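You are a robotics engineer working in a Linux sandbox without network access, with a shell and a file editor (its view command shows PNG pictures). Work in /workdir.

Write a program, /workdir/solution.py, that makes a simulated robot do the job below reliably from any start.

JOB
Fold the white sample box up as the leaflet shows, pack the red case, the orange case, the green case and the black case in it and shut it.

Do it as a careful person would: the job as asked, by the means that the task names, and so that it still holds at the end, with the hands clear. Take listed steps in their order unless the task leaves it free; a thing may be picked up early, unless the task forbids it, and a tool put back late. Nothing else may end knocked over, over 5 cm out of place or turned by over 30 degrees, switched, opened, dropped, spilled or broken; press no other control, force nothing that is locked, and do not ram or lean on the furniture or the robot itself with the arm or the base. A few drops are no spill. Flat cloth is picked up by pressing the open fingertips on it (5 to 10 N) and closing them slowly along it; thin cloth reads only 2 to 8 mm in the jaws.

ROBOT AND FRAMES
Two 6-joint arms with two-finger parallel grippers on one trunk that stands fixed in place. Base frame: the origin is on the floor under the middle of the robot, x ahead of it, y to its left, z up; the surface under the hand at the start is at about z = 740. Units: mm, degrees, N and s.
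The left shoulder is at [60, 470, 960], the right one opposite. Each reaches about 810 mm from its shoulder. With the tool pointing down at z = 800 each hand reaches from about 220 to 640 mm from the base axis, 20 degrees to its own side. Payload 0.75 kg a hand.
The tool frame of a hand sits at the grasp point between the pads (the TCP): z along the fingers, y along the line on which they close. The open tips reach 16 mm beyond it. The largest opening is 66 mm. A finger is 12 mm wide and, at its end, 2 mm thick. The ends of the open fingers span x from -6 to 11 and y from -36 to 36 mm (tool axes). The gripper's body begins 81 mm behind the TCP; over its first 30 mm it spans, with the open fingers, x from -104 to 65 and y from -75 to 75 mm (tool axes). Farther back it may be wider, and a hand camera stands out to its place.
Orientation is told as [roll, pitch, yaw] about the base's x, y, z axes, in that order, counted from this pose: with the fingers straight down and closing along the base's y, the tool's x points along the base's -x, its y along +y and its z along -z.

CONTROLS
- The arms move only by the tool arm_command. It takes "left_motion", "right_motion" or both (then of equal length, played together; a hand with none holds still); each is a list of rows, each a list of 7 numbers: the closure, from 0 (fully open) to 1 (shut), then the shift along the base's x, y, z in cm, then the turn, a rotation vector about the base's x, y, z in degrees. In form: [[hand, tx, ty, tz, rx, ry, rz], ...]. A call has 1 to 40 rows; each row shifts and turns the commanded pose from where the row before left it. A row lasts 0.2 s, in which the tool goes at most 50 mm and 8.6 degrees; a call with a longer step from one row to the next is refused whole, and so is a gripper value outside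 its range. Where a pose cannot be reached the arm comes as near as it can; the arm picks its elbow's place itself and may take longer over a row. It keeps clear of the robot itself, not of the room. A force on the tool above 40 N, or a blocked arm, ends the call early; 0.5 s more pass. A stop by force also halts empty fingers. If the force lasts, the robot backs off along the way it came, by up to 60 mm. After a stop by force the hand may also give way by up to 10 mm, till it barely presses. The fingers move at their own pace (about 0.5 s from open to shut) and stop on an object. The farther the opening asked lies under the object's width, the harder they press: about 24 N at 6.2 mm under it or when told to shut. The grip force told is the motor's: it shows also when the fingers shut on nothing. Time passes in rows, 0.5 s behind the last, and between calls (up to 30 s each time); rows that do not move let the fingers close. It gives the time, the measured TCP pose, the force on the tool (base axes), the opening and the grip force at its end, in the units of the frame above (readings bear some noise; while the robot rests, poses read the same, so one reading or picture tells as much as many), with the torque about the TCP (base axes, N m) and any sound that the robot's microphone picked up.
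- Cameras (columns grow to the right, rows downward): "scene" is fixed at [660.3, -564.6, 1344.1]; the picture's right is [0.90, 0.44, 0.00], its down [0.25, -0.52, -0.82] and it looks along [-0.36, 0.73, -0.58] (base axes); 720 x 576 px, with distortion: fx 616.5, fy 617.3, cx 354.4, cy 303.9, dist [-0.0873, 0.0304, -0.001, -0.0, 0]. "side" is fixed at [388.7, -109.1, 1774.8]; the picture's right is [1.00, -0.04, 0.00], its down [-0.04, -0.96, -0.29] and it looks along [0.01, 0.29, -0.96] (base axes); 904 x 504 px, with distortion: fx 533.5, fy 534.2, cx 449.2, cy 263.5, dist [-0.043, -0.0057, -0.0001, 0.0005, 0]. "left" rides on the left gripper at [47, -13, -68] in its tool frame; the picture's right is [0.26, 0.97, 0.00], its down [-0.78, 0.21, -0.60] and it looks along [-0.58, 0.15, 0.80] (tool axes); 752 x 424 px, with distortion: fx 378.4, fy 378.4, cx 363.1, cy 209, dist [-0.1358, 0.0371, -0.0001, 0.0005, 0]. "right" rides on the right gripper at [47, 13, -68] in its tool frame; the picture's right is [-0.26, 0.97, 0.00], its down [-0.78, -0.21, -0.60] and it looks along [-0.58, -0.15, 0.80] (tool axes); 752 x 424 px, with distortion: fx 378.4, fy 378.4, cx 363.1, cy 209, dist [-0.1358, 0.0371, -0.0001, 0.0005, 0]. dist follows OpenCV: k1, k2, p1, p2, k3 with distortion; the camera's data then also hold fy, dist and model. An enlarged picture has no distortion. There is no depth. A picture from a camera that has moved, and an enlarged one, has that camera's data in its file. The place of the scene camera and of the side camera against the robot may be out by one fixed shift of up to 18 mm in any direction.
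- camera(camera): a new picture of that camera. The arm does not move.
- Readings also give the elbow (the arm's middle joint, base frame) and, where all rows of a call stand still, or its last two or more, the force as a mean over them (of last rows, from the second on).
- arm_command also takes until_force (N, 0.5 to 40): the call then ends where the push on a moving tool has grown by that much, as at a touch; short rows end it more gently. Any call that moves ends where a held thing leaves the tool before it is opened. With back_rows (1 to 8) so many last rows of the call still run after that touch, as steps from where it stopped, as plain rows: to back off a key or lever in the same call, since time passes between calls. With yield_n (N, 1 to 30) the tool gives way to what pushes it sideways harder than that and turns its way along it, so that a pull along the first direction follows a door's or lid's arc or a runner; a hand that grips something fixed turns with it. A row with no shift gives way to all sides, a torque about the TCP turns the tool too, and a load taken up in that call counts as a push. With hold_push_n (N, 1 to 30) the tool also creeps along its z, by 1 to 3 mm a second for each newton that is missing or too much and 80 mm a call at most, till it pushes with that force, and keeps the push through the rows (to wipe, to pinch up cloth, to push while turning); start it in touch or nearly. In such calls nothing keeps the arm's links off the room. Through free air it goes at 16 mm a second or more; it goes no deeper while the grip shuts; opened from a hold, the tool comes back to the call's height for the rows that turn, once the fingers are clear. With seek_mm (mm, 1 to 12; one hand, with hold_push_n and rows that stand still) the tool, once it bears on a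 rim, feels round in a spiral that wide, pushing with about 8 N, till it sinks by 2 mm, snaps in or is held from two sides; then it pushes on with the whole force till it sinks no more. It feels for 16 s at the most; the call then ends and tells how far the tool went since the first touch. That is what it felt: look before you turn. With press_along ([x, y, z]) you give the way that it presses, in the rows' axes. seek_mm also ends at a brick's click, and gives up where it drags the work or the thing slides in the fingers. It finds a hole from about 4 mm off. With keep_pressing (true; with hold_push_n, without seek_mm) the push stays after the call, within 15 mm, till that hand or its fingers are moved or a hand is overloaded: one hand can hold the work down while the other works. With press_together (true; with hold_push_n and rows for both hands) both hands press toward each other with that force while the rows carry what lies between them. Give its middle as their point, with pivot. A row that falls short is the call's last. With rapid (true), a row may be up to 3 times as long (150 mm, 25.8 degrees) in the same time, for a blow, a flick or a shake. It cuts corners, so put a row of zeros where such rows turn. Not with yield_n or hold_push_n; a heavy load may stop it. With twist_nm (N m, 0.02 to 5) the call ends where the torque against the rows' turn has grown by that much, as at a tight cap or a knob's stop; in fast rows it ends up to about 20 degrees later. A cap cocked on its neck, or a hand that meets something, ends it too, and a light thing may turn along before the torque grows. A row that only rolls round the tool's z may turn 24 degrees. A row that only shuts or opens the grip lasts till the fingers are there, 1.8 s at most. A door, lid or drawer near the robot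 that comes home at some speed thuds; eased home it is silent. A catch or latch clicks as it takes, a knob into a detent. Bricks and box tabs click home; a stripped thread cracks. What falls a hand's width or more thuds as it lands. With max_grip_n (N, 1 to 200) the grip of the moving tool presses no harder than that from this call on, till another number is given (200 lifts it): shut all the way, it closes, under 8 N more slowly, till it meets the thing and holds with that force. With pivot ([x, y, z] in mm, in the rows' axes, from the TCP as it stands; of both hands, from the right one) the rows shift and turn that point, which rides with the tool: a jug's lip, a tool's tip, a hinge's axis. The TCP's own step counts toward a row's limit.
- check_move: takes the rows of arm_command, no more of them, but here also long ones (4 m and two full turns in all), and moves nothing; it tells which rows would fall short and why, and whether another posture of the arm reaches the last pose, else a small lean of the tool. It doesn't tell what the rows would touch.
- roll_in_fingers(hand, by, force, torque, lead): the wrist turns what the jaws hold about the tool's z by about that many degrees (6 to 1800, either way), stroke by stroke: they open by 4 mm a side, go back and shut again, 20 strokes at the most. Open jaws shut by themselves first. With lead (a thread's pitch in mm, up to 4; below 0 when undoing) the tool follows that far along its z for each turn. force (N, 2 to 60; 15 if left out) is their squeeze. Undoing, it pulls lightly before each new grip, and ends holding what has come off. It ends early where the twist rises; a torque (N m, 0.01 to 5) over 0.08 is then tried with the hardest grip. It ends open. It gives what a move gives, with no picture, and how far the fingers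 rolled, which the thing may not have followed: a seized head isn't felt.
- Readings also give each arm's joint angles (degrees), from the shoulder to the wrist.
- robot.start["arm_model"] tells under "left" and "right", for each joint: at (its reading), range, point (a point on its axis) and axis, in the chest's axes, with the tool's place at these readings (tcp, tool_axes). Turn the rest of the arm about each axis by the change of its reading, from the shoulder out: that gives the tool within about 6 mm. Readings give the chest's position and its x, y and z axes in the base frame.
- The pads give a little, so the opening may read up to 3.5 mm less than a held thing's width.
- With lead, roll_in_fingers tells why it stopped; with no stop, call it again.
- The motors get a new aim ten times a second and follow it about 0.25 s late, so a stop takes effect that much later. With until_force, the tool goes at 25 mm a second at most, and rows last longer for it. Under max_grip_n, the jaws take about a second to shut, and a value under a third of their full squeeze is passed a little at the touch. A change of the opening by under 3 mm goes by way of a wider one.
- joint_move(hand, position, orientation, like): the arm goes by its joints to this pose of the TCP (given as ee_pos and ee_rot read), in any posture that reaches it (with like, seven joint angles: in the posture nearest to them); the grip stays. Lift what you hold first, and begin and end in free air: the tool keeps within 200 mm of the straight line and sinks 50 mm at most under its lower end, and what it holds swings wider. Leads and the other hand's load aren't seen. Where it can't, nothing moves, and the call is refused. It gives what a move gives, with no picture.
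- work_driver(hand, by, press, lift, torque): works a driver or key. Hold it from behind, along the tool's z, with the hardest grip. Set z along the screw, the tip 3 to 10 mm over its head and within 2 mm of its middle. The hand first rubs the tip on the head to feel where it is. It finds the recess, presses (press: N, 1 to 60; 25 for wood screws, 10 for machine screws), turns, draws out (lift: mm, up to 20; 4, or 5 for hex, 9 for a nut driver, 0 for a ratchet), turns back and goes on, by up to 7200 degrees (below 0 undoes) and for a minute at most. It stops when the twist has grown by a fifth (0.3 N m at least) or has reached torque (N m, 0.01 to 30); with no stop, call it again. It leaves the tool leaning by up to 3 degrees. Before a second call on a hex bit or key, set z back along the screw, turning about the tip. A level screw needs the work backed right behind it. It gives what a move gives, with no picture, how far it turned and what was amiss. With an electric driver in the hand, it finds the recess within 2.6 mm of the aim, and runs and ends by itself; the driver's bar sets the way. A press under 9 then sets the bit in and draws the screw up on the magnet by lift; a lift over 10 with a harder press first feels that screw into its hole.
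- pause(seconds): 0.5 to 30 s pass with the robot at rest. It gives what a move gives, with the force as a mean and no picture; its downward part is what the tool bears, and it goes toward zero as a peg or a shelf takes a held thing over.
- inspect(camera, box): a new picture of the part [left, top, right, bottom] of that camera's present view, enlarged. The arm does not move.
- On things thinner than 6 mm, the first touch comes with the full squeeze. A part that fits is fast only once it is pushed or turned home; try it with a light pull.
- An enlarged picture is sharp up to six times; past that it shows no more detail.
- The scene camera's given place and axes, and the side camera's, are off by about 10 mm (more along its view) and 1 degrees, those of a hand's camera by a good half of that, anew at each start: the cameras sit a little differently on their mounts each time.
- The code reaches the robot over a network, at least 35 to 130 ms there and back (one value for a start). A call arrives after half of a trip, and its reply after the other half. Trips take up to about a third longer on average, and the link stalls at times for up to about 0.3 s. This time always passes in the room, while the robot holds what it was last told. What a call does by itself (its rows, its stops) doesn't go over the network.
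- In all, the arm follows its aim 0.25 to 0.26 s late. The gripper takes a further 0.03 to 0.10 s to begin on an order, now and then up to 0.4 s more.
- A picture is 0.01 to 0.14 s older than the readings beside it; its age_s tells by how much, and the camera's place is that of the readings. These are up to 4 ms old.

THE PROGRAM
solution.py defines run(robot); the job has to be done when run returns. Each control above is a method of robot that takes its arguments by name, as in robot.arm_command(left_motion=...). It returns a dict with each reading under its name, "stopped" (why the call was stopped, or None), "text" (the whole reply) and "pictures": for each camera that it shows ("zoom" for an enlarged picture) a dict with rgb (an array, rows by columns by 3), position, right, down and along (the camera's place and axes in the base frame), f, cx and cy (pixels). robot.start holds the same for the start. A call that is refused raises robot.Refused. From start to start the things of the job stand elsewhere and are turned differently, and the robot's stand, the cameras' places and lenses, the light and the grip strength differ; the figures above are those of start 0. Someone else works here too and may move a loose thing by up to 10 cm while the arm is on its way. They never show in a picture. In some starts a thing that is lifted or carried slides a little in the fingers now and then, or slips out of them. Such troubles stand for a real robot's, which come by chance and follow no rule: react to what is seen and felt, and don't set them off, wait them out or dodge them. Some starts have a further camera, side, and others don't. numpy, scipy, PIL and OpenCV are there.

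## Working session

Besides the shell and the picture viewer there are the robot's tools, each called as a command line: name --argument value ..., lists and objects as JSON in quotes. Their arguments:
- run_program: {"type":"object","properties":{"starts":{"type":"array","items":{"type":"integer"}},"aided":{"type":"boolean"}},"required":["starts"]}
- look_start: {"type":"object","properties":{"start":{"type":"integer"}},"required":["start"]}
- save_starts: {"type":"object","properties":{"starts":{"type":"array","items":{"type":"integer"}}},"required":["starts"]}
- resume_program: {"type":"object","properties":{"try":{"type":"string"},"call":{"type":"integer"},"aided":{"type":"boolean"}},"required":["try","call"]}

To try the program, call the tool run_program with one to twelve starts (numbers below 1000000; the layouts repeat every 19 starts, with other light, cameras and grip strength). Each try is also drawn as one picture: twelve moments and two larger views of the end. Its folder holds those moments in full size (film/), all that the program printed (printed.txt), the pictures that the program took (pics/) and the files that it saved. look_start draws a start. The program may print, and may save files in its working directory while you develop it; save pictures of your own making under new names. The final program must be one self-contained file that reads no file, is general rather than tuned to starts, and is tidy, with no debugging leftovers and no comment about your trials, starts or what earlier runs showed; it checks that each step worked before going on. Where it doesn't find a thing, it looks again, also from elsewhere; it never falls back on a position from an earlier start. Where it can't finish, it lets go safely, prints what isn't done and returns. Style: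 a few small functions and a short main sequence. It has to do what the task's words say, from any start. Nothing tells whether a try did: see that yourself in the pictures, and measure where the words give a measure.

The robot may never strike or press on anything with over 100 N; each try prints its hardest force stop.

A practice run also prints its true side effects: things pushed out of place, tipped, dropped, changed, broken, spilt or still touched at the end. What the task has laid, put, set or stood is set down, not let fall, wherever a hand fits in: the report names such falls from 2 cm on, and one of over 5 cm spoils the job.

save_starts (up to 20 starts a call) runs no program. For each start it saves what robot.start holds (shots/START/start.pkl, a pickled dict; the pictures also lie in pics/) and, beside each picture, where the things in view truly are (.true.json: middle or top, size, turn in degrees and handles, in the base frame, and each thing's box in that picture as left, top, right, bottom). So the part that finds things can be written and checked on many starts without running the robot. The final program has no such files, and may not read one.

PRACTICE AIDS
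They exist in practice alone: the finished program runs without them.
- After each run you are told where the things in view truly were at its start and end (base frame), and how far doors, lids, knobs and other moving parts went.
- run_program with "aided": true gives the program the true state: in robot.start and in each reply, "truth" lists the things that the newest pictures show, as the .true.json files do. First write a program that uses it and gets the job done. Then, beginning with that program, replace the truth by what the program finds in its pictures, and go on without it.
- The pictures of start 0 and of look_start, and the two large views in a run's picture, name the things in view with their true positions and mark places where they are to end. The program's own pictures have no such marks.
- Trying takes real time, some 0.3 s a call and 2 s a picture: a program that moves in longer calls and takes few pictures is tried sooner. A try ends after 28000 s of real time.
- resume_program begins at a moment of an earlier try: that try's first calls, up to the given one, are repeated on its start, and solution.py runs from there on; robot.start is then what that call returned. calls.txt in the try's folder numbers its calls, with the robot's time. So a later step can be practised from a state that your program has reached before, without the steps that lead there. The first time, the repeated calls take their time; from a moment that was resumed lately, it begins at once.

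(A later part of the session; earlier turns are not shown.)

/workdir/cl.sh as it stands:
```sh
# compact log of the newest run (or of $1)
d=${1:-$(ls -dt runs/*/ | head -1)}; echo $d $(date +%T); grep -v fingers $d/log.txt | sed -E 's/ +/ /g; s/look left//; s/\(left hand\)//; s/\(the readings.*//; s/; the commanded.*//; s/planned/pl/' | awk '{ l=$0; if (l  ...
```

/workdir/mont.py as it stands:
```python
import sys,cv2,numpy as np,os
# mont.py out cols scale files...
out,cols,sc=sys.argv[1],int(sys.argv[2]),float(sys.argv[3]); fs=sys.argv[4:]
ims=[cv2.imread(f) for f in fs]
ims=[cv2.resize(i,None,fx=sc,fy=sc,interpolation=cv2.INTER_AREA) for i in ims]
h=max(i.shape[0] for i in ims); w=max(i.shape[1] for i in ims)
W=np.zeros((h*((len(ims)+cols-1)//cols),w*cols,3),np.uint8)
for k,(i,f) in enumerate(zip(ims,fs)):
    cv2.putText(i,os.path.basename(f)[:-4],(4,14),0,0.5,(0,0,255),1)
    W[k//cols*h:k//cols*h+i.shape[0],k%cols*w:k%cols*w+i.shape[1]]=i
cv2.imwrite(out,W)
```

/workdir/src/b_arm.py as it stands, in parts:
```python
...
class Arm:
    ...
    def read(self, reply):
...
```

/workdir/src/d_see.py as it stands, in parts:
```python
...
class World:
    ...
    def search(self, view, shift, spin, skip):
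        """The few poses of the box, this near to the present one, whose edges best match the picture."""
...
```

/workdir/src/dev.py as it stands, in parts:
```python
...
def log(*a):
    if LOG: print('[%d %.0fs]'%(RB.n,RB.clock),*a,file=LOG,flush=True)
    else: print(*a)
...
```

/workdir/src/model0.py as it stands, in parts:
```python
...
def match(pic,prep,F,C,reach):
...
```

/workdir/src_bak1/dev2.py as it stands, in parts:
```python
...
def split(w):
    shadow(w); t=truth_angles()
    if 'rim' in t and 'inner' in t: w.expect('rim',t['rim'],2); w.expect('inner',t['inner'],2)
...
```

run_program --starts '[10,2,1,15,18,37]' --aided true

```text
start 10: the program ran to its end; ended at 643 s after 348 calls; force stops 3, the hardest at 44 N; side effects: none; picture: runs/063_start10/film.png
truly, at the start (base frame, mm): white sample box middle [362.0, 224.0, 741.0], turned 41.0 degrees; case middle [480.0, -24.0, 748.0], turned -53.0 degrees; white sample box inside top [361.0, 225.0, 743.0], turned 41.0 degrees; case middle [525.0, -98.0, 748.0], turned -70.0 degrees; case middle [630.0, -169.0, 748.0], turned 17.0 degrees; case middle [606.0, 70.0, 748.0], turned 88.0 degrees; white sample box right side middle [444.0, 295.0, 741.0], turned to 0.0 degrees (shut 90.0, open 0.0); white sample box right front ear middle [505.0, 225.0, 741.0], turned to -0.0 degrees (shut 90.0, open 0.0); white sample box right back ear middle [385.0, 363.0, 741.0], turned to 0.0 degrees (shut 90.0, open 0.0); white sample box front wall middle [422.0, 155.0, 741.0], turned to -0.0 degrees (shut 90.0, open 0.0); white sample box wall top middle [438.0, 137.0, 741.0], turned to -0.0 degrees (shut 90.0, open 0.0); box leaflet middle [622.0, 428.0, 873.0], turned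 -49.0 degrees; white sample box back wall middle [303.0, 293.0, 741.0], turned to -0.0 degrees (shut 90.0, open 0.0); white sample box inner wall middle [454.0, 118.0, 741.0], turned to 0.0 degrees (shut 90.0, open 0.0); white sample box right lid wing middle [319.0, 424.0, 741.0], turned to 0.0 degrees (shut 90.0, open 0.0); white sample box left side middle [281.0, 153.0, 741.0], turned to 0.0 degrees (shut 90.0, open 0.0)
truly, at the end (base frame, mm): white sample box middle [409.0, 216.0, 742.0], turned 35.0 degrees; case middle [480.0, -24.0, 748.0], turned -53.0 degrees; white sample box inside top [408.0, 217.0, 743.0], turned 35.0 degrees; case middle [525.0, -98.0, 748.0], turned -70.0 degrees; case middle [630.0, -169.0, 748.0], turned 17.0 degrees; case middle [606.0, 70.0, 748.0], turned 88.0 degrees; white sample box inner wall middle [449.0, 158.0, 791.0], turned to 88.7 degrees (shut 90.0, open 0.0); white sample box wall top middle [461.0, 142.0, 783.0], turned to 16.4 degrees (shut 90.0, open 0.0); white sample box left front ear middle [398.0, 126.0, 764.0], turned to 86.9 degrees (shut 90.0, open 0.0); white sample box left side middle [338.0, 165.0, 763.0], turned to 88.2 degrees (shut 90.0, open 0.0); white sample box front wall middle [454.0, 151.0, 761.0], turned to 62.0 degrees (shut 90.0, open 0.0); white sample box right front ear middle [498.0, 196.0, 766.0], turned to 86.5 degrees (shut 90.0, open 0.0); white sample box left back ear middle [311.0, 240.0, 764.0], turned to 63.9 degrees (shut 90.0, open 0.0); white sample box right side middle [482.0, 267.0, 763.0], turned to 83.3 degrees (shut 90.0, open 0.0); white sample box right back ear middle [420.0, 317.0, 765.0], turned to 63.3 degrees (shut 90.0, open 0.0); white sample box back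 wall middle [357.0, 290.0, 742.0], turned to -0.2 degrees (shut 90.0, open 0.0)
truly, parts that move: white sample box right side turns from 90 (shut) to 0 (open) degrees: 0 at the start, 0 to 140.6 on the way, 83.3 at the end; white sample box right front ear turns from 90 (shut) to 0 (open) degrees: -0 at the start, -12.8 to 149.8 on the way, 86.5 at the end; white sample box right back ear turns from 90 (shut) to 0 (open) degrees: 0 at the start, -12.8 to 125.5 on the way, 63.3 at the end; white sample box front wall turns from 90 (shut) to 0 (open) degrees: -0 at the start, -0.4 to 106.1 on the way, 62 at the end; white sample box wall top turns from 90 (shut) to 0 (open) degrees: -0 at the start, -1.2 to 40.9 on the way, 16.4 at the end; white sample box back wall turns from 90 (shut) to 0 (open) degrees: -0 at the start, -6.1 to 0.2 on the way, -0.2 at the end; white sample box inner wall turns from 90 (shut) to 0 (open) degrees: 0 at the start, 0 to 147.6 on the way, 88.7 at the end; white sample box right lid wing turns from 90 (shut) to 0 (open) degrees: 0 at the start, 0 to 0.2 on the way, 0.2 at the end

start 2: the program ran to its end; ended at 804 s after 426 calls; force stops 1, the hardest at 46 N; side effects: none; picture: runs/063_start2/film.png
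truly, at the start (base frame, mm): white sample box middle [395.0, 187.0, 741.0], turned 58.0 degrees; case middle [609.0, 96.0, 748.0], turned -73.0 degrees; white sample box inside top [394.0, 188.0, 743.0], turned 58.0 degrees; case middle [322.0, 13.0, 748.0], turned -127.0 degrees; case middle [440.0, -96.0, 748.0], turned -160.0 degrees; case middle [579.0, -37.0, 748.0], turned 42.0 degrees; white sample box right side middle [452.0, 279.0, 741.0], turned to 0.0 degrees (shut 90.0, open 0.0); white sample box right back ear middle [375.0, 326.0, 741.0], turned to 0.0 degrees (shut 90.0, open 0.0); white sample box back wall middle [318.0, 234.0, 741.0], turned to -0.0 degrees (shut 90.0, open 0.0); white sample box right front ear middle [531.0, 231.0, 741.0], turned to -0.0 degrees (shut 90.0, open 0.0); white sample box right lid wing middle [294.0, 364.0, 741.0], turned to 0.0 degrees (shut 90.0, open 0.0); white sample box front wall middle [473.0, 140.0, 741.0], turned to -0.0 degrees (shut 90.0, open 0.0); white sample box lid middle [245.0, 279.0, 741.0], turned to 0.0 degrees (shut 90.0, open 0.0); white sample box wall top middle [494.0, 127.0, 741.0], turned to -0.0 degrees (shut 90.0, open 0.0); box leaflet middle [441.0, 577.0, 873.0], turned -51.0 degrees; white sample box left side middle [339.0, 95.0, 741.0], turned to 0.0 degrees (shut 90.0, open 0.0)
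truly, at the end (base frame, mm): white sample box middle [386.0, 199.0, 742.0], turned 72.0 degrees; case middle [609.0, 96.0, 748.0], turned -73.0 degrees; white sample box inside top [385.0, 200.0, 743.0], turned 72.0 degrees; case middle [322.0, 13.0, 748.0], turned -127.0 degrees; case middle [440.0, -96.0, 748.0], turned -160.0 degrees; case middle [579.0, -37.0, 748.0], turned 42.0 degrees; white sample box inner wall middle [457.0, 177.0, 789.0], turned to 89.6 degrees (shut 90.0, open 0.0); white sample box wall top middle [476.0, 171.0, 781.0], turned to 20.2 degrees (shut 90.0, open 0.0); white sample box front wall middle [464.0, 175.0, 759.0], turned to 55.8 degrees (shut 90.0, open 0.0); white sample box right front ear middle [471.0, 238.0, 766.0], turned to 82.8 degrees (shut 90.0, open 0.0); white sample box left front ear middle [433.0, 118.0, 767.0], turned to 81.0 degrees (shut 90.0, open 0.0); white sample box right side middle [413.0, 284.0, 763.0], turned to 83.0 degrees (shut 90.0, open 0.0); white sample box left side middle [359.0, 114.0, 763.0], turned to 80.4 degrees (shut 90.0, open 0.0); white sample box right back ear middle [335.0, 286.0, 765.0], turned to 67.1 degrees (shut 90.0, open 0.0); white sample box left back ear middle [293.0, 158.0, 766.0], turned to 64.8 degrees (shut 90.0, open 0.0); white sample box back wall middle [300.0, 227.0, 742.0], turned to 0.1 degrees (shut 90.0, open 0.0)
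truly, parts that move: white sample box right side turns from 90 (shut) to 0 (open) degrees: 0 at the start, 0 to 141 on the way, 83 at the end; white sample box right back ear turns from 90 (shut) to 0 (open) degrees: 0 at the start, -13.8 to 133.9 on the way, 67.1 at the end; white sample box back wall turns from 90 (shut) to 0 (open) degrees: -0 at the start, -9.4 to 0.5 on the way, 0.1 at the end; white sample box right front ear turns from 90 (shut) to 0 (open) degrees: -0 at the start, -13.8 to 124.3 on the way, 82.8 at the end; white sample box right lid wing turns from 90 (shut) to 0 (open) degrees: 0 at the start, 0 to 0.2 on the way, 0.2 at the end; white sample box front wall turns from 90 (shut) to 0 (open) degrees: -0 at the start, -0.7 to 97.6 on the way, 55.8 at the end; white sample box lid turns from 90 (shut) to 0 (open) degrees: 0 at the start, -0.2 to 0.1 on the way, -0 at the end; white sample box wall top turns from 90 (shut) to 0 (open) degrees: -0 at the start, -0.9 to 50.6 on the way, 20.2 at the end

start 1: the program ran to its end; ended at 781 s after 468 calls; force stops 1, the hardest at 41 N; side effects: none; picture: runs/063_start1/film.png
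truly, at the start (base frame, mm): white sample box middle [389.0, 82.0, 741.0], turned -12.0 degrees; case middle [350.0, -318.0, 748.0], turned -83.0 degrees; white sample box inside top [390.0, 84.0, 743.0], turned -12.0 degrees; case middle [487.0, -347.0, 748.0], turned 65.0 degrees; case middle [564.0, -251.0, 748.0], turned 138.0 degrees; case middle [295.0, -386.0, 748.0], turned 80.0 degrees; white sample box front wall middle [371.0, -6.0, 741.0], turned to -0.0 degrees (shut 90.0, open 0.0); white sample box wall top middle [366.0, -31.0, 741.0], turned to -0.0 degrees (shut 90.0, open 0.0); white sample box inner wall middle [361.0, -55.0, 741.0], turned to 0.0 degrees (shut 90.0, open 0.0); white sample box left front ear middle [265.0, 13.0, 741.0], turned to -0.0 degrees (shut 90.0, open 0.0); white sample box right front ear middle [476.0, -30.0, 741.0], turned to -0.0 degrees (shut 90.0, open 0.0); white sample box left side middle [283.0, 104.0, 741.0], turned to 0.0 degrees (shut 90.0, open 0.0); white sample box right side middle [495.0, 60.0, 741.0], turned to 0.0 degrees (shut 90.0, open 0.0); white sample box back wall middle [408.0, 171.0, 741.0], turned to -0.0 degrees (shut 90.0, open 0.0); white sample box left back ear middle [302.0, 193.0, 741.0], turned to 0.0 degrees (shut 90.0, open 0.0); white sample box right back ear middle [513.0, 149.0, 741.0], turned to 0.0 degrees (shut 90.0, open 0.0)
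truly, at the end (base frame, mm): white sample box middle [388.0, 215.0, 742.0], turned -11.0 degrees; case middle [350.0, -318.0, 748.0], turned -83.0 degrees; white sample box inside top [388.0, 217.0, 743.0], turned -11.0 degrees; case middle [487.0, -347.0, 748.0], turned 65.0 degrees; case middle [564.0, -251.0, 748.0], turned 138.0 degrees; case middle [295.0, -386.0, 748.0], turned 80.0 degrees; white sample box inner wall middle [363.0, 87.0, 759.0], turned to 55.3 degrees (shut 90.0, open 0.0); white sample box right front ear middle [438.0, 126.0, 766.0], turned to 62.3 degrees (shut 90.0, open 0.0); white sample box front wall middle [371.0, 126.0, 741.0], turned to 0.0 degrees (shut 90.0, open 0.0); white sample box wall top middle [366.0, 101.0, 742.0], turned to 1.1 degrees (shut 90.0, open 0.0); white sample box left front ear middle [308.0, 150.0, 766.0], turned to 61.0 degrees (shut 90.0, open 0.0); white sample box right side middle [476.0, 198.0, 763.0], turned to 81.7 degrees (shut 90.0, open 0.0); white sample box left side middle [300.0, 232.0, 763.0], turned to 81.5 degrees (shut 90.0, open 0.0); white sample box right back ear middle [469.0, 278.0, 766.0], turned to 62.4 degrees (shut 90.0, open 0.0); white sample box left back ear middle [334.0, 307.0, 766.0], turned to 54.8 degrees (shut 90.0, open 0.0); white sample box back wall middle [405.0, 304.0, 742.0], turned to -0.1 degrees (shut 90.0, open 0.0)
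truly, parts that move: white sample box front wall turns from 90 (shut) to 0 (open) degrees: -0 at the start, -0.6 to 1 on the way, 0 at the end; white sample box wall top turns from 90 (shut) to 0 (open) degrees: -0 at the start, -0.9 to 10.9 on the way, 1.1 at the end; white sample box inner wall turns from 90 (shut) to 0 (open) degrees: 0 at the start, -0.3 to 108.5 on the way, 55.3 at the end; white sample box left front ear turns from 90 (shut) to 0 (open) degrees: -0 at the start, -16.9 to 121.2 on the way, 61 at the end; white sample box right front ear turns from 90 (shut) to 0 (open) degrees: -0 at the start, -6.2 to 124.2 on the way, 62.3 at the end; white sample box left side turns from 90 (shut) to 0 (open) degrees: 0 at the start, 0 to 142 on the way, 81.5 at the end; white sample box right side turns from 90 (shut) to 0 (open) degrees: 0 at the start, 0 to 137.4 on the way, 81.7 at the end; white sample box back wall turns from 90 (shut) to 0 (open) degrees: -0 at the start, -0.5 to 0.4 on the way, -0.1 at the end

start 15: the program ran to its end; ended at 747 s after 423 calls; force stops 6, the hardest at 43 N; side effects: none; picture: runs/063_start15/film.png
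truly, at the start (base frame, mm): white sample box middle [459.0, 81.0, 741.0], turned 148.0 degrees; case middle [240.0, -319.0, 748.0], turned 108.0 degrees; white sample box inside top [459.0, 80.0, 743.0], turned 148.0 degrees; case middle [373.0, -274.0, 748.0], turned -25.0 degrees; case middle [469.0, -395.0, 748.0], turned -134.0 degrees; case middle [359.0, -401.0, 748.0], turned 115.0 degrees; white sample box right lid wing middle [281.0, -17.0, 741.0], turned to 0.0 degrees (shut 90.0, open 0.0); white sample box right back ear middle [320.0, 63.0, 741.0], turned to 0.0 degrees (shut 90.0, open 0.0); white sample box lid middle [365.0, -68.0, 741.0], turned to 0.0 degrees (shut 90.0, open 0.0); white sample box back wall middle [411.0, 5.0, 741.0], turned to -0.0 degrees (shut 90.0, open 0.0); white sample box lid flap middle [322.0, -136.0, 741.0], turned to 0.0 degrees (shut 90.0, open 0.0); white sample box right side middle [368.0, 139.0, 741.0], turned to 0.0 degrees (shut 90.0, open 0.0); white sample box left lid wing middle [446.0, -122.0, 741.0], turned to 0.0 degrees (shut 90.0, open 0.0); white sample box left back ear middle [502.0, -53.0, 741.0], turned to 0.0 degrees (shut 90.0, open 0.0); white sample box right front ear middle [418.0, 217.0, 741.0], turned to -0.0 degrees (shut 90.0, open 0.0); white sample box left side middle [551.0, 23.0, 741.0], turned to 0.0 degrees (shut 90.0, open 0.0)
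truly, at the end (base frame, mm): white sample box middle [352.0, 185.0, 741.0], turned 150.0 degrees; case middle [240.0, -319.0, 748.0], turned 108.0 degrees; white sample box inside top [351.0, 184.0, 743.0], turned 150.0 degrees; case middle [373.0, -274.0, 748.0], turned -25.0 degrees; case middle [469.0, -395.0, 748.0], turned -134.0 degrees; case middle [359.0, -401.0, 748.0], turned 115.0 degrees; white sample box inner wall middle [394.0, 258.0, 794.0], turned to 88.8 degrees (shut 90.0, open 0.0); white sample box wall top middle [402.0, 270.0, 778.0], turned to 1.4 degrees (shut 90.0, open 0.0); white sample box front wall middle [394.0, 257.0, 758.0], turned to 50.9 degrees (shut 90.0, open 0.0); white sample box left front ear middle [441.0, 214.0, 766.0], turned to 81.6 degrees (shut 90.0, open 0.0); white sample box right front ear middle [333.0, 276.0, 766.0], turned to 82.4 degrees (shut 90.0, open 0.0); white sample box left side middle [429.0, 140.0, 763.0], turned to 83.2 degrees (shut 90.0, open 0.0); white sample box right side middle [275.0, 230.0, 763.0], turned to 84.2 degrees (shut 90.0, open 0.0); white sample box left back ear middle [372.0, 84.0, 765.0], turned to 60.9 degrees (shut 90.0, open 0.0); white sample box right back ear middle [255.0, 153.0, 765.0], turned to 62.7 degrees (shut 90.0, open 0.0); white sample box back wall middle [306.0, 107.0, 741.0], turned to -0.0 degrees (shut 90.0, open 0.0)
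truly, parts that move: white sample box right lid wing turns from 90 (shut) to 0 (open) degrees: 0 at the start, 0 to 0.2 on the way, 0.2 at the end; white sample box right back ear turns from 90 (shut) to 0 (open) degrees: 0 at the start, -18.5 to 124.6 on the way, 62.7 at the end; white sample box lid turns from 90 (shut) to 0 (open) degrees: 0 at the start, -0.2 to 0.1 on the way, -0 at the end; white sample box back wall turns from 90 (shut) to 0 (open) degrees: -0 at the start, -1.6 to 2 on the way, -0 at the end; white sample box lid flap turns from 90 (shut) to 0 (open) degrees: 0 at the start, -0.1 to 0 on the way, -0.1 at the end; white sample box right side turns from 90 (shut) to 0 (open) degrees: 0 at the start, 0 to 142.6 on the way, 84.2 at the end; white sample box left lid wing turns from 90 (shut) to 0 (open) degrees: 0 at the start, 0 to 0.2 on the way, 0.2 at the end; white sample box left back ear turns from 90 (shut) to 0 (open) degrees: 0 at the start, -13.2 to 121.7 on the way, 60.9 at the end

start 18: the program ran to its end; ended at 920 s after 526 calls; force stops 3, the hardest at 40 N; side effects: none; picture: runs/063_start18/film.png
truly, at the start (base frame, mm): white sample box middle [404.0, 214.0, 741.0], turned 31.0 degrees; case middle [617.0, 96.0, 748.0], turned -80.0 degrees; white sample box inside top [403.0, 216.0, 743.0], turned 31.0 degrees; case middle [542.0, -77.0, 748.0], turned 33.0 degrees; case middle [657.0, -128.0, 748.0], turned 2.0 degrees; case middle [413.0, -58.0, 748.0], turned -4.0 degrees; white sample box left side middle [311.0, 158.0, 741.0], turned to 0.0 degrees (shut 90.0, open 0.0); white sample box front wall middle [451.0, 137.0, 741.0], turned to -0.0 degrees (shut 90.0, open 0.0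); white sample box left front ear middle [360.0, 79.0, 741.0], turned to -0.0 degrees (shut 90.0, open 0.0); white sample box wall top middle [464.0, 116.0, 741.0], turned to -0.0 degrees (shut 90.0, open 0.0); white sample box back wall middle [356.0, 292.0, 741.0], turned to -0.0 degrees (shut 90.0, open 0.0); white sample box left back ear middle [265.0, 235.0, 741.0], turned to 0.0 degrees (shut 90.0, open 0.0); white sample box inner wall middle [477.0, 95.0, 741.0], turned to 0.0 degrees (shut 90.0, open 0.0); white sample box right side middle [496.0, 271.0, 741.0], turned to 0.0 degrees (shut 90.0, open 0.0); white sample box right front ear middle [544.0, 191.0, 741.0], turned to -0.0 degrees (shut 90.0, open 0.0); white sample box right back ear middle [449.0, 347.0, 741.0], turned to 0.0 degrees (shut 90.0, open 0.0)
truly, at the end (base frame, mm): white sample box middle [360.0, 280.0, 741.0], turned 29.0 degrees; case middle [617.0, 96.0, 748.0], turned -80.0 degrees; white sample box inside top [360.0, 281.0, 743.0], turned 29.0 degrees; case middle [542.0, -77.0, 748.0], turned 33.0 degrees; case middle [657.0, -128.0, 748.0], turned 2.0 degrees; case middle [413.0, -58.0, 748.0], turned -4.0 degrees; white sample box inner wall middle [412.0, 185.0, 783.0], turned to 70.5 degrees (shut 90.0, open 0.0); white sample box left front ear middle [337.0, 182.0, 769.0], turned to 69.6 degrees (shut 90.0, open 0.0); white sample box wall top middle [414.0, 182.0, 760.0], turned to 13.8 degrees (shut 90.0, open 0.0); white sample box front wall middle [403.0, 202.0, 750.0], turned to 22.9 degrees (shut 90.0, open 0.0); white sample box right front ear middle [456.0, 250.0, 771.0], turned to 77.0 degrees (shut 90.0, open 0.0); white sample box left side middle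 [280.0, 236.0, 762.0], turned to 75.3 degrees (shut 90.0, open 0.0); white sample box right side middle [443.0, 325.0, 762.0], turned to 69.2 degrees (shut 90.0, open 0.0); white sample box left back ear middle [261.0, 314.0, 768.0], turned to 61.5 degrees (shut 90.0, open 0.0); white sample box right back ear middle [389.0, 382.0, 769.0], turned to 64.5 degrees (shut 90.0, open 0.0); white sample box back wall middle [317.0, 360.0, 741.0], turned to 0.0 degrees (shut 90.0, open 0.0)
truly, parts that move: white sample box left side turns from 90 (shut) to 0 (open) degrees: 0 at the start, 0 to 143.6 on the way, 75.3 at the end; white sample box front wall turns from 90 (shut) to 0 (open) degrees: -0 at the start, -0.3 to 110.5 on the way, 22.9 at the end; white sample box left front ear turns from 90 (shut) to 0 (open) degrees: -0 at the start, -21.4 to 150.5 on the way, 69.6 at the end; white sample box wall top turns from 90 (shut) to 0 (open) degrees: -0 at the start, -0.6 to 31.8 on the way, 13.8 at the end; white sample box back wall turns from 90 (shut) to 0 (open) degrees: -0 at the start, -10.5 to 0.6 on the way, 0 at the end; white sample box left back ear turns from 90 (shut) to 0 (open) degrees: 0 at the start, -21.4 to 123.2 on the way, 61.5 at the end; white sample box inner wall turns from 90 (shut) to 0 (open) degrees: 0 at the start, 0 to 146.2 on the way, 70.5 at the end; white sample box right side turns from 90 (shut) to 0 (open) degrees: 0 at the start, 0 to 139.2 on the way, 69.2 at the end

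start 37: the program ran to its end; ended at 672 s after 368 calls; force stops 6, the hardest at 46 N; side effects: none; picture: runs/063_start37/film.png
truly, at the start (base frame, mm): white sample box middle [404.0, 214.0, 741.0], turned 31.0 degrees; case middle [617.0, 96.0, 748.0], turned -80.0 degrees; white sample box inside top [403.0, 216.0, 743.0], turned 31.0 degrees; case middle [542.0, -77.0, 748.0], turned 33.0 degrees; case middle [657.0, -128.0, 748.0], turned 2.0 degrees; case middle [413.0, -58.0, 748.0], turned -4.0 degrees; white sample box left side middle [311.0, 158.0, 741.0], turned to 0.0 degrees (shut 90.0, open 0.0); white sample box left front ear middle [360.0, 79.0, 741.0], turned to -0.0 degrees (shut 90.0, open 0.0); white sample box left back ear middle [265.0, 235.0, 741.0], turned to 0.0 degrees (shut 90.0, open 0.0); white sample box front wall middle [451.0, 137.0, 741.0], turned to -0.0 degrees (shut 90.0, open 0.0); white sample box back wall middle [356.0, 292.0, 741.0], turned to -0.0 degrees (shut 90.0, open 0.0); white sample box wall top middle [464.0, 116.0, 741.0], turned to -0.0 degrees (shut 90.0, open 0.0); white sample box inner wall middle [477.0, 95.0, 741.0], turned to 0.0 degrees (shut 90.0, open 0.0); white sample box left lid wing middle [227.0, 316.0, 741.0], turned to 0.0 degrees (shut 90.0, open 0.0); white sample box lid middle [312.0, 365.0, 741.0], turned to -0.0 degrees (shut 90.0, open 0.0); white sample box right side middle [496.0, 271.0, 741.0], turned to 0.0 degrees (shut 90.0, open 0.0)
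truly, at the end (base frame, mm): white sample box middle [393.0, 245.0, 742.0], turned 31.0 degrees; case middle [617.0, 96.0, 748.0], turned -80.0 degrees; white sample box inside top [393.0, 246.0, 743.0], turned 31.0 degrees; case middle [542.0, -77.0, 748.0], turned 33.0 degrees; case middle [657.0, -128.0, 748.0], turned 2.0 degrees; case middle [413.0, -58.0, 748.0], turned -4.0 degrees; white sample box inner wall middle [464.0, 128.0, 753.0], turned to 33.4 degrees (shut 90.0, open 0.0); white sample box wall top middle [453.0, 146.0, 742.0], turned to -0.0 degrees (shut 90.0, open 0.0); white sample box front wall middle [440.0, 167.0, 742.0], turned to -0.1 degrees (shut 90.0, open 0.0); white sample box left front ear middle [378.0, 145.0, 766.0], turned to 64.6 degrees (shut 90.0, open 0.0); white sample box right front ear middle [490.0, 211.0, 766.0], turned to 62.0 degrees (shut 90.0, open 0.0); white sample box left side middle [317.0, 198.0, 763.0], turned to 82.7 degrees (shut 90.0, open 0.0); white sample box right side middle [470.0, 291.0, 763.0], turned to 82.2 degrees (shut 90.0, open 0.0); white sample box right back ear middle [412.0, 343.0, 766.0], turned to 68.2 degrees (shut 90.0, open 0.0); white sample box left back ear middle [296.0, 275.0, 765.0], turned to 62.8 degrees (shut 90.0, open 0.0); white sample box back wall middle [347.0, 322.0, 742.0], turned to 0.0 degrees (shut 90.0, open 0.0)
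truly, parts that move: white sample box left side turns from 90 (shut) to 0 (open) degrees: 0 at the start, 0 to 145.2 on the way, 82.7 at the end; white sample box left front ear turns from 90 (shut) to 0 (open) degrees: -0 at the start, -26.3 to 125.7 on the way, 64.6 at the end; white sample box left back ear turns from 90 (shut) to 0 (open) degrees: 0 at the start, -26.2 to 123.6 on the way, 62.8 at the end; white sample box front wall turns from 90 (shut) to 0 (open) degrees: -0 at the start, -0.4 to 0.7 on the way, -0.1 at the end; white sample box back wall turns from 90 (shut) to 0 (open) degrees: -0 at the start, -0.6 to 0.3 on the way, 0 at the end; white sample box wall top turns from 90 (shut) to 0 (open) degrees: -0 at the start, -1 to 6.6 on the way, -0 at the end; white sample box inner wall turns from 90 (shut) to 0 (open) degrees: 0 at the start, -0.3 to 68.4 on the way, 33.4 at the end; white sample box left lid wing turns from 90 (shut) to 0 (open) degrees: 0 at the start, 0 to 0.2 on the way, 0.2 at the end
```

```bash
cd /workdir; cat > lg.py <<'E'
"""compact log: lg.py rundir [from-regex] [to-regex]"""
import sys,re,os
L=open('runs/'+sys.argv[1]+'/log.txt').read().split('\n'); a=sys.argv[2] if len(sys.argv)>2 else ''; b=sys.argv[3] if len(sys.argv)>3 else 'zzzz'
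V=os.environ.get('V'); on=False; prev={}; out=''
for l in L:
    m=re.match(r'\[(\d+) (\d+)s\] (.*)',l)
    if not m: continue
    t=re.sub(r'\s+',' ',m[3]).strip().replace('[ ','[').replace(' ]',']')
    on=on or re.search(a,t)
    if on and re.search(b,t): break
    k=re.match(r'(look \w+ [\d.]+|snap \w+|CHEAT.*\])(?: E\(.*?\))?(.*?)\|? ?T\((\S+) (\S+) \d+ y(\S+) t(\d+)\)(.*)',t)
    if k:
        now=dict(x.split('=') for x in k[7].split()); now['P']='%s,%s,%s'%(k[3],k[4],k[5])
        ch=' '.join('%s=%s'%(n,v) for n,v in now.items() if n=='P' and v!=prev.get(n) or n!='P' and abs(float(v)-float(prev.get(n,0)))>2.5); prev.update({n:v for n,v in now.items() if n+'=' in ch})
        t=re.sub(r'look (\w\w)\w* 0?',r'\1',k[1])+k[2].rstrip()+(' t'+k[6] if k[6]!='0' else '')+(' '+ch if ch else '')
    if t.startswith('!! stopped') and 'force' in t: continue
    t=re.sub(r'the (left|right) arm was stopped in row (\d+).*limit.*',r'force r\2',t)
    if not V and re.match(r'land|held|part',t): continue
    if on: out+=('\n%s/%s '%(m[1],m[2]) if re.match(r'fold|ear|bring|carry|p5|ERR|END|station|anchor|lift|there|h0',t) else '; ')+t[:260]
print(out)
E
V=1 python3 lg.py 063_start10
```

```text
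; sc.92 P=362,224,41; le.89; le.93; le.88; le.91; le.91; calibrated 5 [0. 0.4 0.2 -0.6 -1.3 1.2 -0. -0. 0.1 0.1 1.8 0.6 5.4 -4.9 0.1 0.2 0.6]; sc.92; si.92
16/46 station [380. 210.] {'red': array([487.3, -28.5]), 'orange': array([531.8, -103.1]), 'green': array([636.5, -175.5]), 'black': array([613.5, 63.6])}
16/46 fold side+ 0 1; land [0.4 -19.9 1.2] in 18.2 [6. -2. 21.]; held -17.7 inside 16.5 w 59.8 sq 12; part 22 [0.8 -16.6 1.9] w 58.1/58.6 sq 6; part 38 [-0.2 -18.8 2.5] w 55.8/56.9 sq 4; part 54 [-0.8 -17.9 2.6] w 51.2/54.5 sq 6; sc.91 s+=26 P=361,225,42; le.89
27/67 fold side+ 27 1; land [-0.5 -21.4 1.] in 22.1 [8. -2. 18.]; held -20.7 inside 19.2 w 58.1 sq 5; part 47 [-0.4 -19.6 1.8] w 56.2/54.4 sq 11; part 65 [-0.4 -18.4 2.3] w 51.2/50.6 sq 1; !! stopped in row 10 (left hand): the held thing left the tool; the commanded pose is now the measured one; part 94 [-3.3 -16.8 2.8] w 39.7/42.0 sq 0; sc.90 s+=39 P=350,218,43; le.87
40/88 fold side+ 39 1; land [-1.5 -27.4 0.9] in 26.8 [-1. 3. 22.]; held -26.7 inside 23.2 w 57.4 sq 3; part 138 [-2.5 -20.9 3.7] w 13.4/15.9 sq 10; sc.86 s+=83 P=349,217,43; le.75
52/120 fold side- 0 -1; land [-0. -15.9 1.6] in 18.2 [2. -2. 21.]; held -14.2 inside 15.6 w 58.9 sq 14; part 22 [-0.2 -15.5 1.9] w 57.1/57.7 sq 10; part 38 [0.1 -16.1 2.1] w 54.9/56.2 sq 7; part 54 [0.3 -14.7 2.9] w 50.8/53.9 sq 8; FAIL force r2; sc.70 s-=25 P=348,216,42; le.87
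65/141 bring [28. -4.2 0. 0. 0. -2.]; sc.86 P=379,213,40; le.69
73/151 fold side- 25 -1; land [0.6 -22.2 0.9] in 21.6 [2. -1. 21.]; held -21.7 inside 20.0 w 59.4 sq 7; part 45 [0.9 -19.7 2.] w 55.7/55.7 sq 5; part 63 [0.9 -20. 2.3] w 51.0/51.9 sq 0; part 93 [0.4 -18.6 3.] w 42.6/43.2 sq 11; FAIL force r1; sc.47 s-=50 P=390,228,42; si.79; le.92
88/170 fold side- 49 -1; land [2. -33.7 0.6] in 32.0 [1. -1. 21.]; part 144 [1.8 -32.6 3.5] w 17.8/19.2 sq 6; si.52 s-~67 fe-~2 be-~0 s-=88 fe-=-14 be-=-14 P=391,228,42; sc.47 fe-~-0 be-~-0; le.76 be-~-0 fe-~2
99/206 ear front ear+; si.08 fe+~94 fe-~1 fe+=55 P=379,290,7; le.24 fe+~100 fe-~2 be-~-0; sc.61 fe-~2 be-~-1; le.67 fe-~2 be-~-1
109/229 bring [-1. -78.7 0. 0. 0. 33.1]; sc.59 be-~-1 P=382,211,41; le.86 be-~-1
117/242 ear back ear+; sc.64 be-~-1 s+=74 be+=64 P=387,206,40; le.79 be-~-1
124/260 ear back ear-; sc.54 fe-~0 s-=77 be-=65 P=390,203,40; le.48 fe-~2; sc.57 fe-~0; le.61 fe-~0
134/285 ear front ear-; sc.66 s-=84 fe-=63 P=384,208,39; le.70
141/306 fold inner 0 -1; land [-5.1 -3.7 1.] in 4.4 [-2. 0. 19.]; held 0.0 inside 1.7 w 42.6 sq 15; part 17 [-5. -2.5 1.7] w 42.4/42.0 sq 12; part 29 [-5.4 -2.4 2.] w 41.7/41.9 sq 11; part 42 [-5.4 0.6 2.3] w 35.7/41.7 sq 0; sc.71 in=11 P=382,207,38; le.97
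154/332 fold inner 12 -1; land [-1.1 -4.2 0.9] in 4.4 [-14. 11. 23.]; held -1.2 inside 3.4 w 43.6 sq 11; part 25 [-1.2 -3.1 1.4] w 42.6/42.9 sq 9; part 38 [-1.4 -3.3 1.7] w 42.2/42.5 sq 7; part 60 [-1.4 0.6 2.6] w 39.9/41.6 sq 7; sc.71 in=28 P=384,201,37; le.88
166/355 fold inner 30 -1; land [-0.7 -24. 0.3] in 25.2 [6. -6. 21.]; held -24.2 inside 22.0 w 58.0 sq 5; part 51 [-0.9 -21.8 2.2] w 55.6/53.3 sq 9; part 71 [-0.7 -19.1 2.4] w 48.6/48.3 sq 6; !! stopped in row 10 (left hand): the held thing left the tool; the commanded pose is now the measured one; part 104 [-0.6 -16.2 3.4] w 32.5/36.7 sq 0; sc.15 in~24 in=49 P=378,206,37; le.83
181/384 fold inner 52 -1; land [-7.5 -39.1 0.5] in 35.1 [-4. 0. 21.]; part 144 [-8.1 -36.2 2.9] w 18.9/21.0 sq 0; sc.68 in=74 P=369,215,37; le.94
189/403 fold inner 72 -1; sweep [-6.4 -47.3 3.2] 22.1 0.0 d -44; sc.75 in~93 in=88 P=365,217,38; le.77
198/430 fold front -0 -1; land [1.7 -10.3 0.] in 10.5 [11. -8. 21.]; held -9.0 inside 9.1 w 59.9 sq 16; part 24 [1.8 -8.9 1.9] w 58.4/58.9 sq 7; part 38 [1.5 -9. 2.4] w 57.2/57.9 sq 3; part 60 [-2.8 -14.7 2.9] w 53.6/55.6 sq 3; sc.59 s-~86 s-=72 F=24 P=362,227,38; le.84 s-~86; CHEAT ['side-']; le.82
212/456 fold front 24 -1; land [-4.7 -14.2 0.6] in 14.0 [-3. 1. 16.]; held -13.8 inside 11.3 w 58.1 sq 6; part 40 [-5. -11.4 2.] w 57.1/56.0 sq 9; part 55 [-5.8 -11.5 2.5] w 54.0/54.1 sq 1; part 79 [-7.8 -18.4 2.6] w 46.7/50.0 sq 0; sc.58 in~83 fe+~55 fe-~63 s+=68 fe+=68 fe-=70 F=46 in=78 P=360,236,38; le.77 fe+~56 fe-~63
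226/490 bring [17.2 -25.2 0. 0. 0. -5.6]; sc.53 fe+~56 F~46 s+=81 fe+=75 F=39 P=388,219,30; le.77 F~45 rim~-6 fe+~56 fe-=65; CHEAT ['front ear+']; le.75 F~44 rim~-6
238/506 fold front 47 -1; land [-7. -28.1 0.9] in 25.1 [-6. 0. 24.]; part 102 [-8. -28.2 2.5] w 34.6/36.5 sq 2; sc.51 in~79 rim~-5 fe+~75 fe-~65 s+~80 s+=67 fe+=86 fe-=87 F=62 in=74 P=384,227,31; le.58 in~80 rim~-5 fe-~65 fe+~77 s+~80; CHEAT ['front ear-', 'side+']; le.78 in~81 rim~-4 fe+~77
256/548 p5 tip [3.4 -63.6 51.7] err [3.4 5.9 -7.7] f [9. -8. 3.] w 38.1 0.8; snap p5 s+=71 fe+=117 fe-=109 F=78 in=96 P=383,226,31; p7 tip [3.5 -53.4 43.6] err [3.5 4.9 -4.4] f [6. -6. 17.] w 40.0 3.0; snap p7 s+=85 s-=84 fe+=142 fe-=131 F=93 P=384,225,31; p9 tip [4.6 -54.7 43.6] err [4.6 2. 7.1] f [0. -1. 31.] w 34.9 17.8; snap p9 P=386,223,31; p11 tip [8.6 -64.6 44.4] err [8.6 -5.6 18.1] f [-18. 16. 30.] w 34.5 27.4; snap p11 P=394,217,31; FAIL force r3; le.63 in~82 rim~20 fe-~100 F~68 s-~73 fe+~77 fe+=87 fe-=87 F=62 in=89 P=384,234,31; CHEAT ['rim', 'side-']; le.84 in~83 fe-~99
276/570 p5 tip [2.3 -52.2 41.] err [2.3 9.3 -14.] f [14. -12. -5.] w 39.9 0.5; snap p5 F=82 rim=3 in=108 P=383,239,32; p7 tip [3. -50.3 36.6] err [3. 7.3 -7.5] f [3. -3. 4.] w 40.5 11.2; snap p7 F=71 in=101 P=378,248,31; p9 tip [4.2 -52.1 32.8] err [4.2 4.1 -1.] f [3. -4. 10.] w 39.7 26.9; snap p9 F=64 in=110 P=377,253,31; p11 tip [6.1 -59.3 31.8] err [6.1 0.1 6.9] f [-13. 12. 13.] w 39.5 26.0; snap p11 in=113 P=380,247,33; p14 tip [6.9 -67.9 28.4] err [6.9 -2. 12.] f [-15. 14. 19.] w 39.6 25.2; snap p14 t7 s+=90 s-=90 in=120 P=383,244,33; p15 tip [7. -68.5 28.4] err [7. -2.7 12.] f [-12. 11. 18.] w 39.6 25.7; snap p15 t7 P=384,243,33; p16 tip [7.2 -72.3 25.7] err [7.2 -6.5 14.3] f [0. 0. 27.] w 38.2 29.0; snap p16 t11 bk=-6; r tip [13.2 -51.4 81.3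] err [4.5 6.9 -12.2] f [-1. -0. -9.] w 54.2 0.1; snap r s+=83 in=89; le.85 fe-~97
294/585 bring [-6.3 -31.8 0. 0. 0. -0.4]; le.81 fe-~95 F=61 P=384,214,34
307/604 p5 tip [3.2 -58.5 50.8] err [3.2 2.8 -4.] f [16. -13. -5.] w 39.9 0.1; snap p5 F=72 in=102 P=382,223,34; p7 tip [3.2 -54.7 43.6] err [3.2 2.8 -0.3] f [4. -4. 6.] w 37.9 1.2; snap p7 F=75 in=111 P=381,223,34; p9 tip [3.5 -54.6 35.4] err [3.5 1.6 1.7] f [2. -2. 10.] w 27.9 0.0; snap p9 s+=89 F=82 in=125 P=382,224,34; p11 tip [5.4 -60.2 26.6] err [5.4 -0.8 1.8] f [-10. 8. 7.] w 23.4 1.6; snap p11 fe+=90 fe-=90 F=90 rim=6 in=138 P=390,217,33; p14 tip [6.8 -69.5 25.2] err [6.8 -3.7 8.8] f [-15. 14. 15.] w 15.5 29.0; snap p14 rim=17 P=393,211,35; p15 tip [6.7 -70.2 25.5] err [6.7 -4.4 9.1] f [-8. 8. 13.] w 14.0 28.6; snap p15 rim=24 in=135; p16 tip [6.9 -71. 24.5] err [6.9 -5.2 13.1] f [8. -5. 30.] w 12.4 26.8; snap p16 rim=32 in=132; r tip [12.5 -62.9 90.] err [2.8 3.9 -3.5] f [-0. -0. -9.] w 29.2 3.7; snap r t3 rim=19 in=124 P=399,215,35; le.88 in~82 rim~19 fe+~81 s+=83 fe+=86 fe-=87 F=62 rim=13 in=89 P=400,214,35
330/629 p5 tip [1.2 -53.4 41.5] err [1.2 3.2 -7.6] f [14. -12. -5.] w 42.0 0.1; snap p5 fe+=90 F=76 in=100 P=396,221,35; p7 tip [2.9 -55.1 38.2] err [2.9 0.8 -1.3] f [-0. 0. 8.] w 35.9 0.6; snap p7 s+=87 in=107 P=397,222,35; p9 tip [3. -56.7 33.8] err [3. -0.4 3.4] f [-13. 10. 12.] w 28.4 1.2; snap p9 F=82 rim=16 in=115 P=398,221,35; p11 tip [4.3 -59.5 23.] err [4.3 0.1 0.1] f [-12. 10. 8.] w 22.9 1.6; snap p11 fe-=90 F=89 rim=19 in=128 P=404,217,34; p14 tip [5.3 -66.7 21.3] err [5.3 -0.9 4.9] f [-14. 12. 11.] w 14.7 20.0; snap p14 t1 rim=30 in=132 P=406,214,35; p15 tip [5.7 -67. 20.9] err [5.7 -1.2 4.5] f [-12. 12. 10.] w 14.0 18.0; snap p15 rim=33; p16 tip [5.8 -68.3 19.8] err [5.8 -2.4 8.4] f [4. -2.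 25.] w 11.6 28.0; snap p16 rim=41 in=129; r tip [9.2 -63.9 85.6] err [1.8 2. -7.9] f [8. -7. -0.] w 28.5 9.1; snap r t8 rim=14 P=410,215,35; le.90 in~83 s+=83 fe+=86 fe-=87 F=62 in=89 P=409,216,35
348/643 ERR File "solution.py", line 1220, in fold_tray lock_front(world, arm) ~~~~~~~~~~^^^^^^^^^^^^ File "solution.py", line 1211, in lock_front raise Failed('the front wall does not lock') <run_path>.Failed: the front wall does not lock
```

```bash
cd /workdir && d=runs/063_start10/dbg; ls $d | tr '\n' ' ' | cut -c1-1500 | tail -c 700; python3 mont.py v/m.png 4 0.56 $(ls $d/*_z*.jpg | head -4) $(ls $d/*_z*.jpg | tail -16 | head -8)
```

```text
208.pkl 208_scene.jpg 209.pkl 209_left.jpg 212_left.jpg 225.pkl 225_scene.jpg 226.pkl 226_left.jpg 233.pkl 233_scene.jpg 235.pkl 235_left.jpg 238.pkl 238_left.jpg 246.pkl 246_scene.jpg 248.pkl 248_left.jpg 251.pkl 251_left.jpg 257_zp5.jpg 259_zp7.jpg 261_zp9.jpg 263_zp11.jpg 268.pkl 268_left.jpg 271.pkl 271_left.jpg 277_zp5.jpg 279_zp7.jpg 281_zp9.jpg 283_zp11.jpg 285_zp14.jpg 287_zp15.jpg 289_zp16.jpg 292_zr.jpg 294.pkl 294_left.jpg 302.pkl 302_left.jpg 308_zp5.jpg 310_zp7.jpg 312_zp9.jpg 314_zp11.jpg 316_zp14.jpg 318_zp15.jpg 320_zp16.jpg 323_zr.jpg 325.pkl 325_left.jpg 331_zp5.jpg 333_zp7.jpg 335_zp9.jpg 337_zp11.jpg 339_zp14.jpg 341_zp15.jpg 343_zp16.jpg 346_zr.jpg 348.pkl 348_left.jpg 
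```

View /workdir/v/m.png

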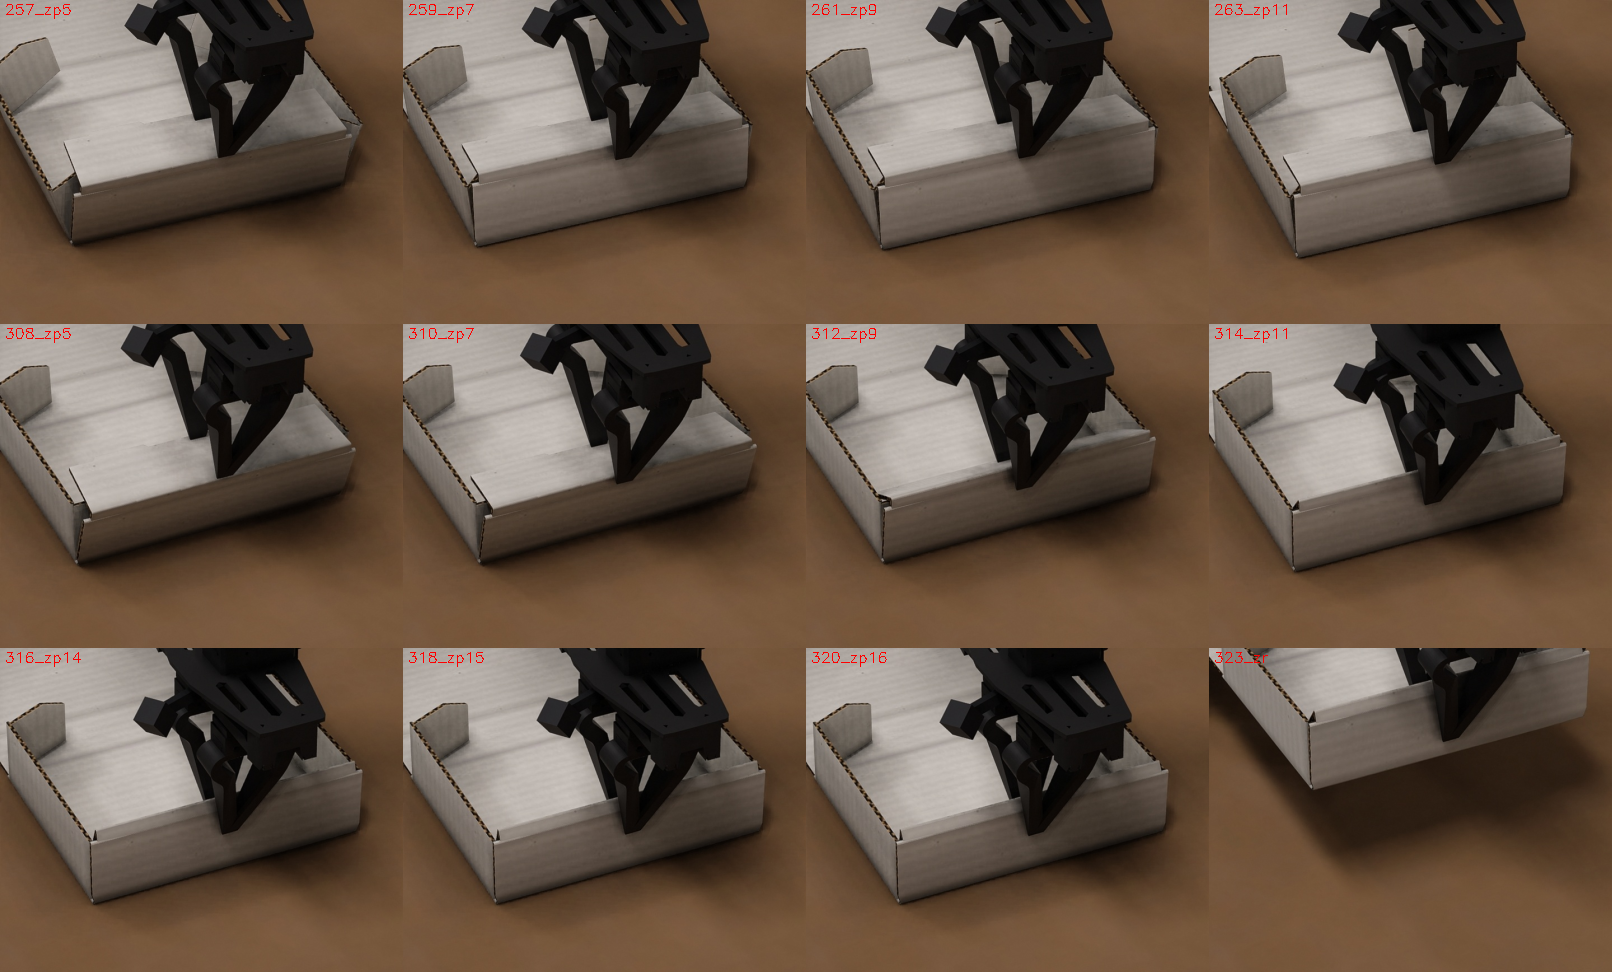

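```bash
cd /workdir && for d in runs/0[3-6]*; do [ -f $d/log.txt ] || continue; s=$(sed -E 's/.*T\(/T(/' $d/log.txt | grep '^T(' | grep -oE '(F=[-0-9]+ )?rim=[-0-9]+( in=[-0-9]+)?' | awk '{if($0!=p)printf "%s | ",$0; p=$0}' | sed 's/rim=/r/g; s/in=/i/g; s/F=/F/g' | cut -c1-420); [ -n "$s" ] && echo "${d#runs/}: $s"; done | grep -E 'r[4-9][0-9]|r1[0-9][0-9]' | tail -16
```

```text
059_start18: r14 i-1 | r22 i-1 | r28 | r32 i2 | r44 i20 | r81 i20 | F25 r81 i16 | F30 r81 i16 | F32 r81 i16 | F31 r81 i16 | F51 r68 i16 | F56 r66 i14 | F53 r70 i16 | F56 r87 i20 | F60 r93 i21 | F62 r88 i27 | F61 r88 i27 | 
061_start18: r10 i-1 | r26 i-1 | r43 i1 | r78 i2 | F1 r94 i2 | F27 r95 | F26 r94 | F45 r77 | F60 r77 i-1 | F55 r77 i-1 | F62 r99 i1 | F74 r100 i2 | F76 r99 i4 | F58 r93 i1 | r93 i1 | F58 r93 i1 | F58 r92 i1 | F54 r85 | r85 | 
063_start2: r1 i27 | r1 i45 | r1 | r1 i70 | r2 i89 | F21 r2 i89 | F28 r1 i89 | F26 r2 i89 | F56 r1 i72 | F69 r2 i96 | F87 r2 i94 | F89 r2 i95 | F93 r2 i96 | F73 r4 i107 | F72 r4 i109 | F56 r2 i90 | F77 r3 i104 | F82 r3 i110 | F87 r4 i121 | F90 r5 i131 | F91 r18 i132 | F91 r27 i130 | F91 r38 i128 | F88 r21 i122 | F56 r15 i90 | F81 r18 i97 | F83 r3 i112 | F84 r1 i115 | F84 r1 i119 | F91 r33 i131 | F91 r43 i127 | F91 r51 i124 | F88
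```

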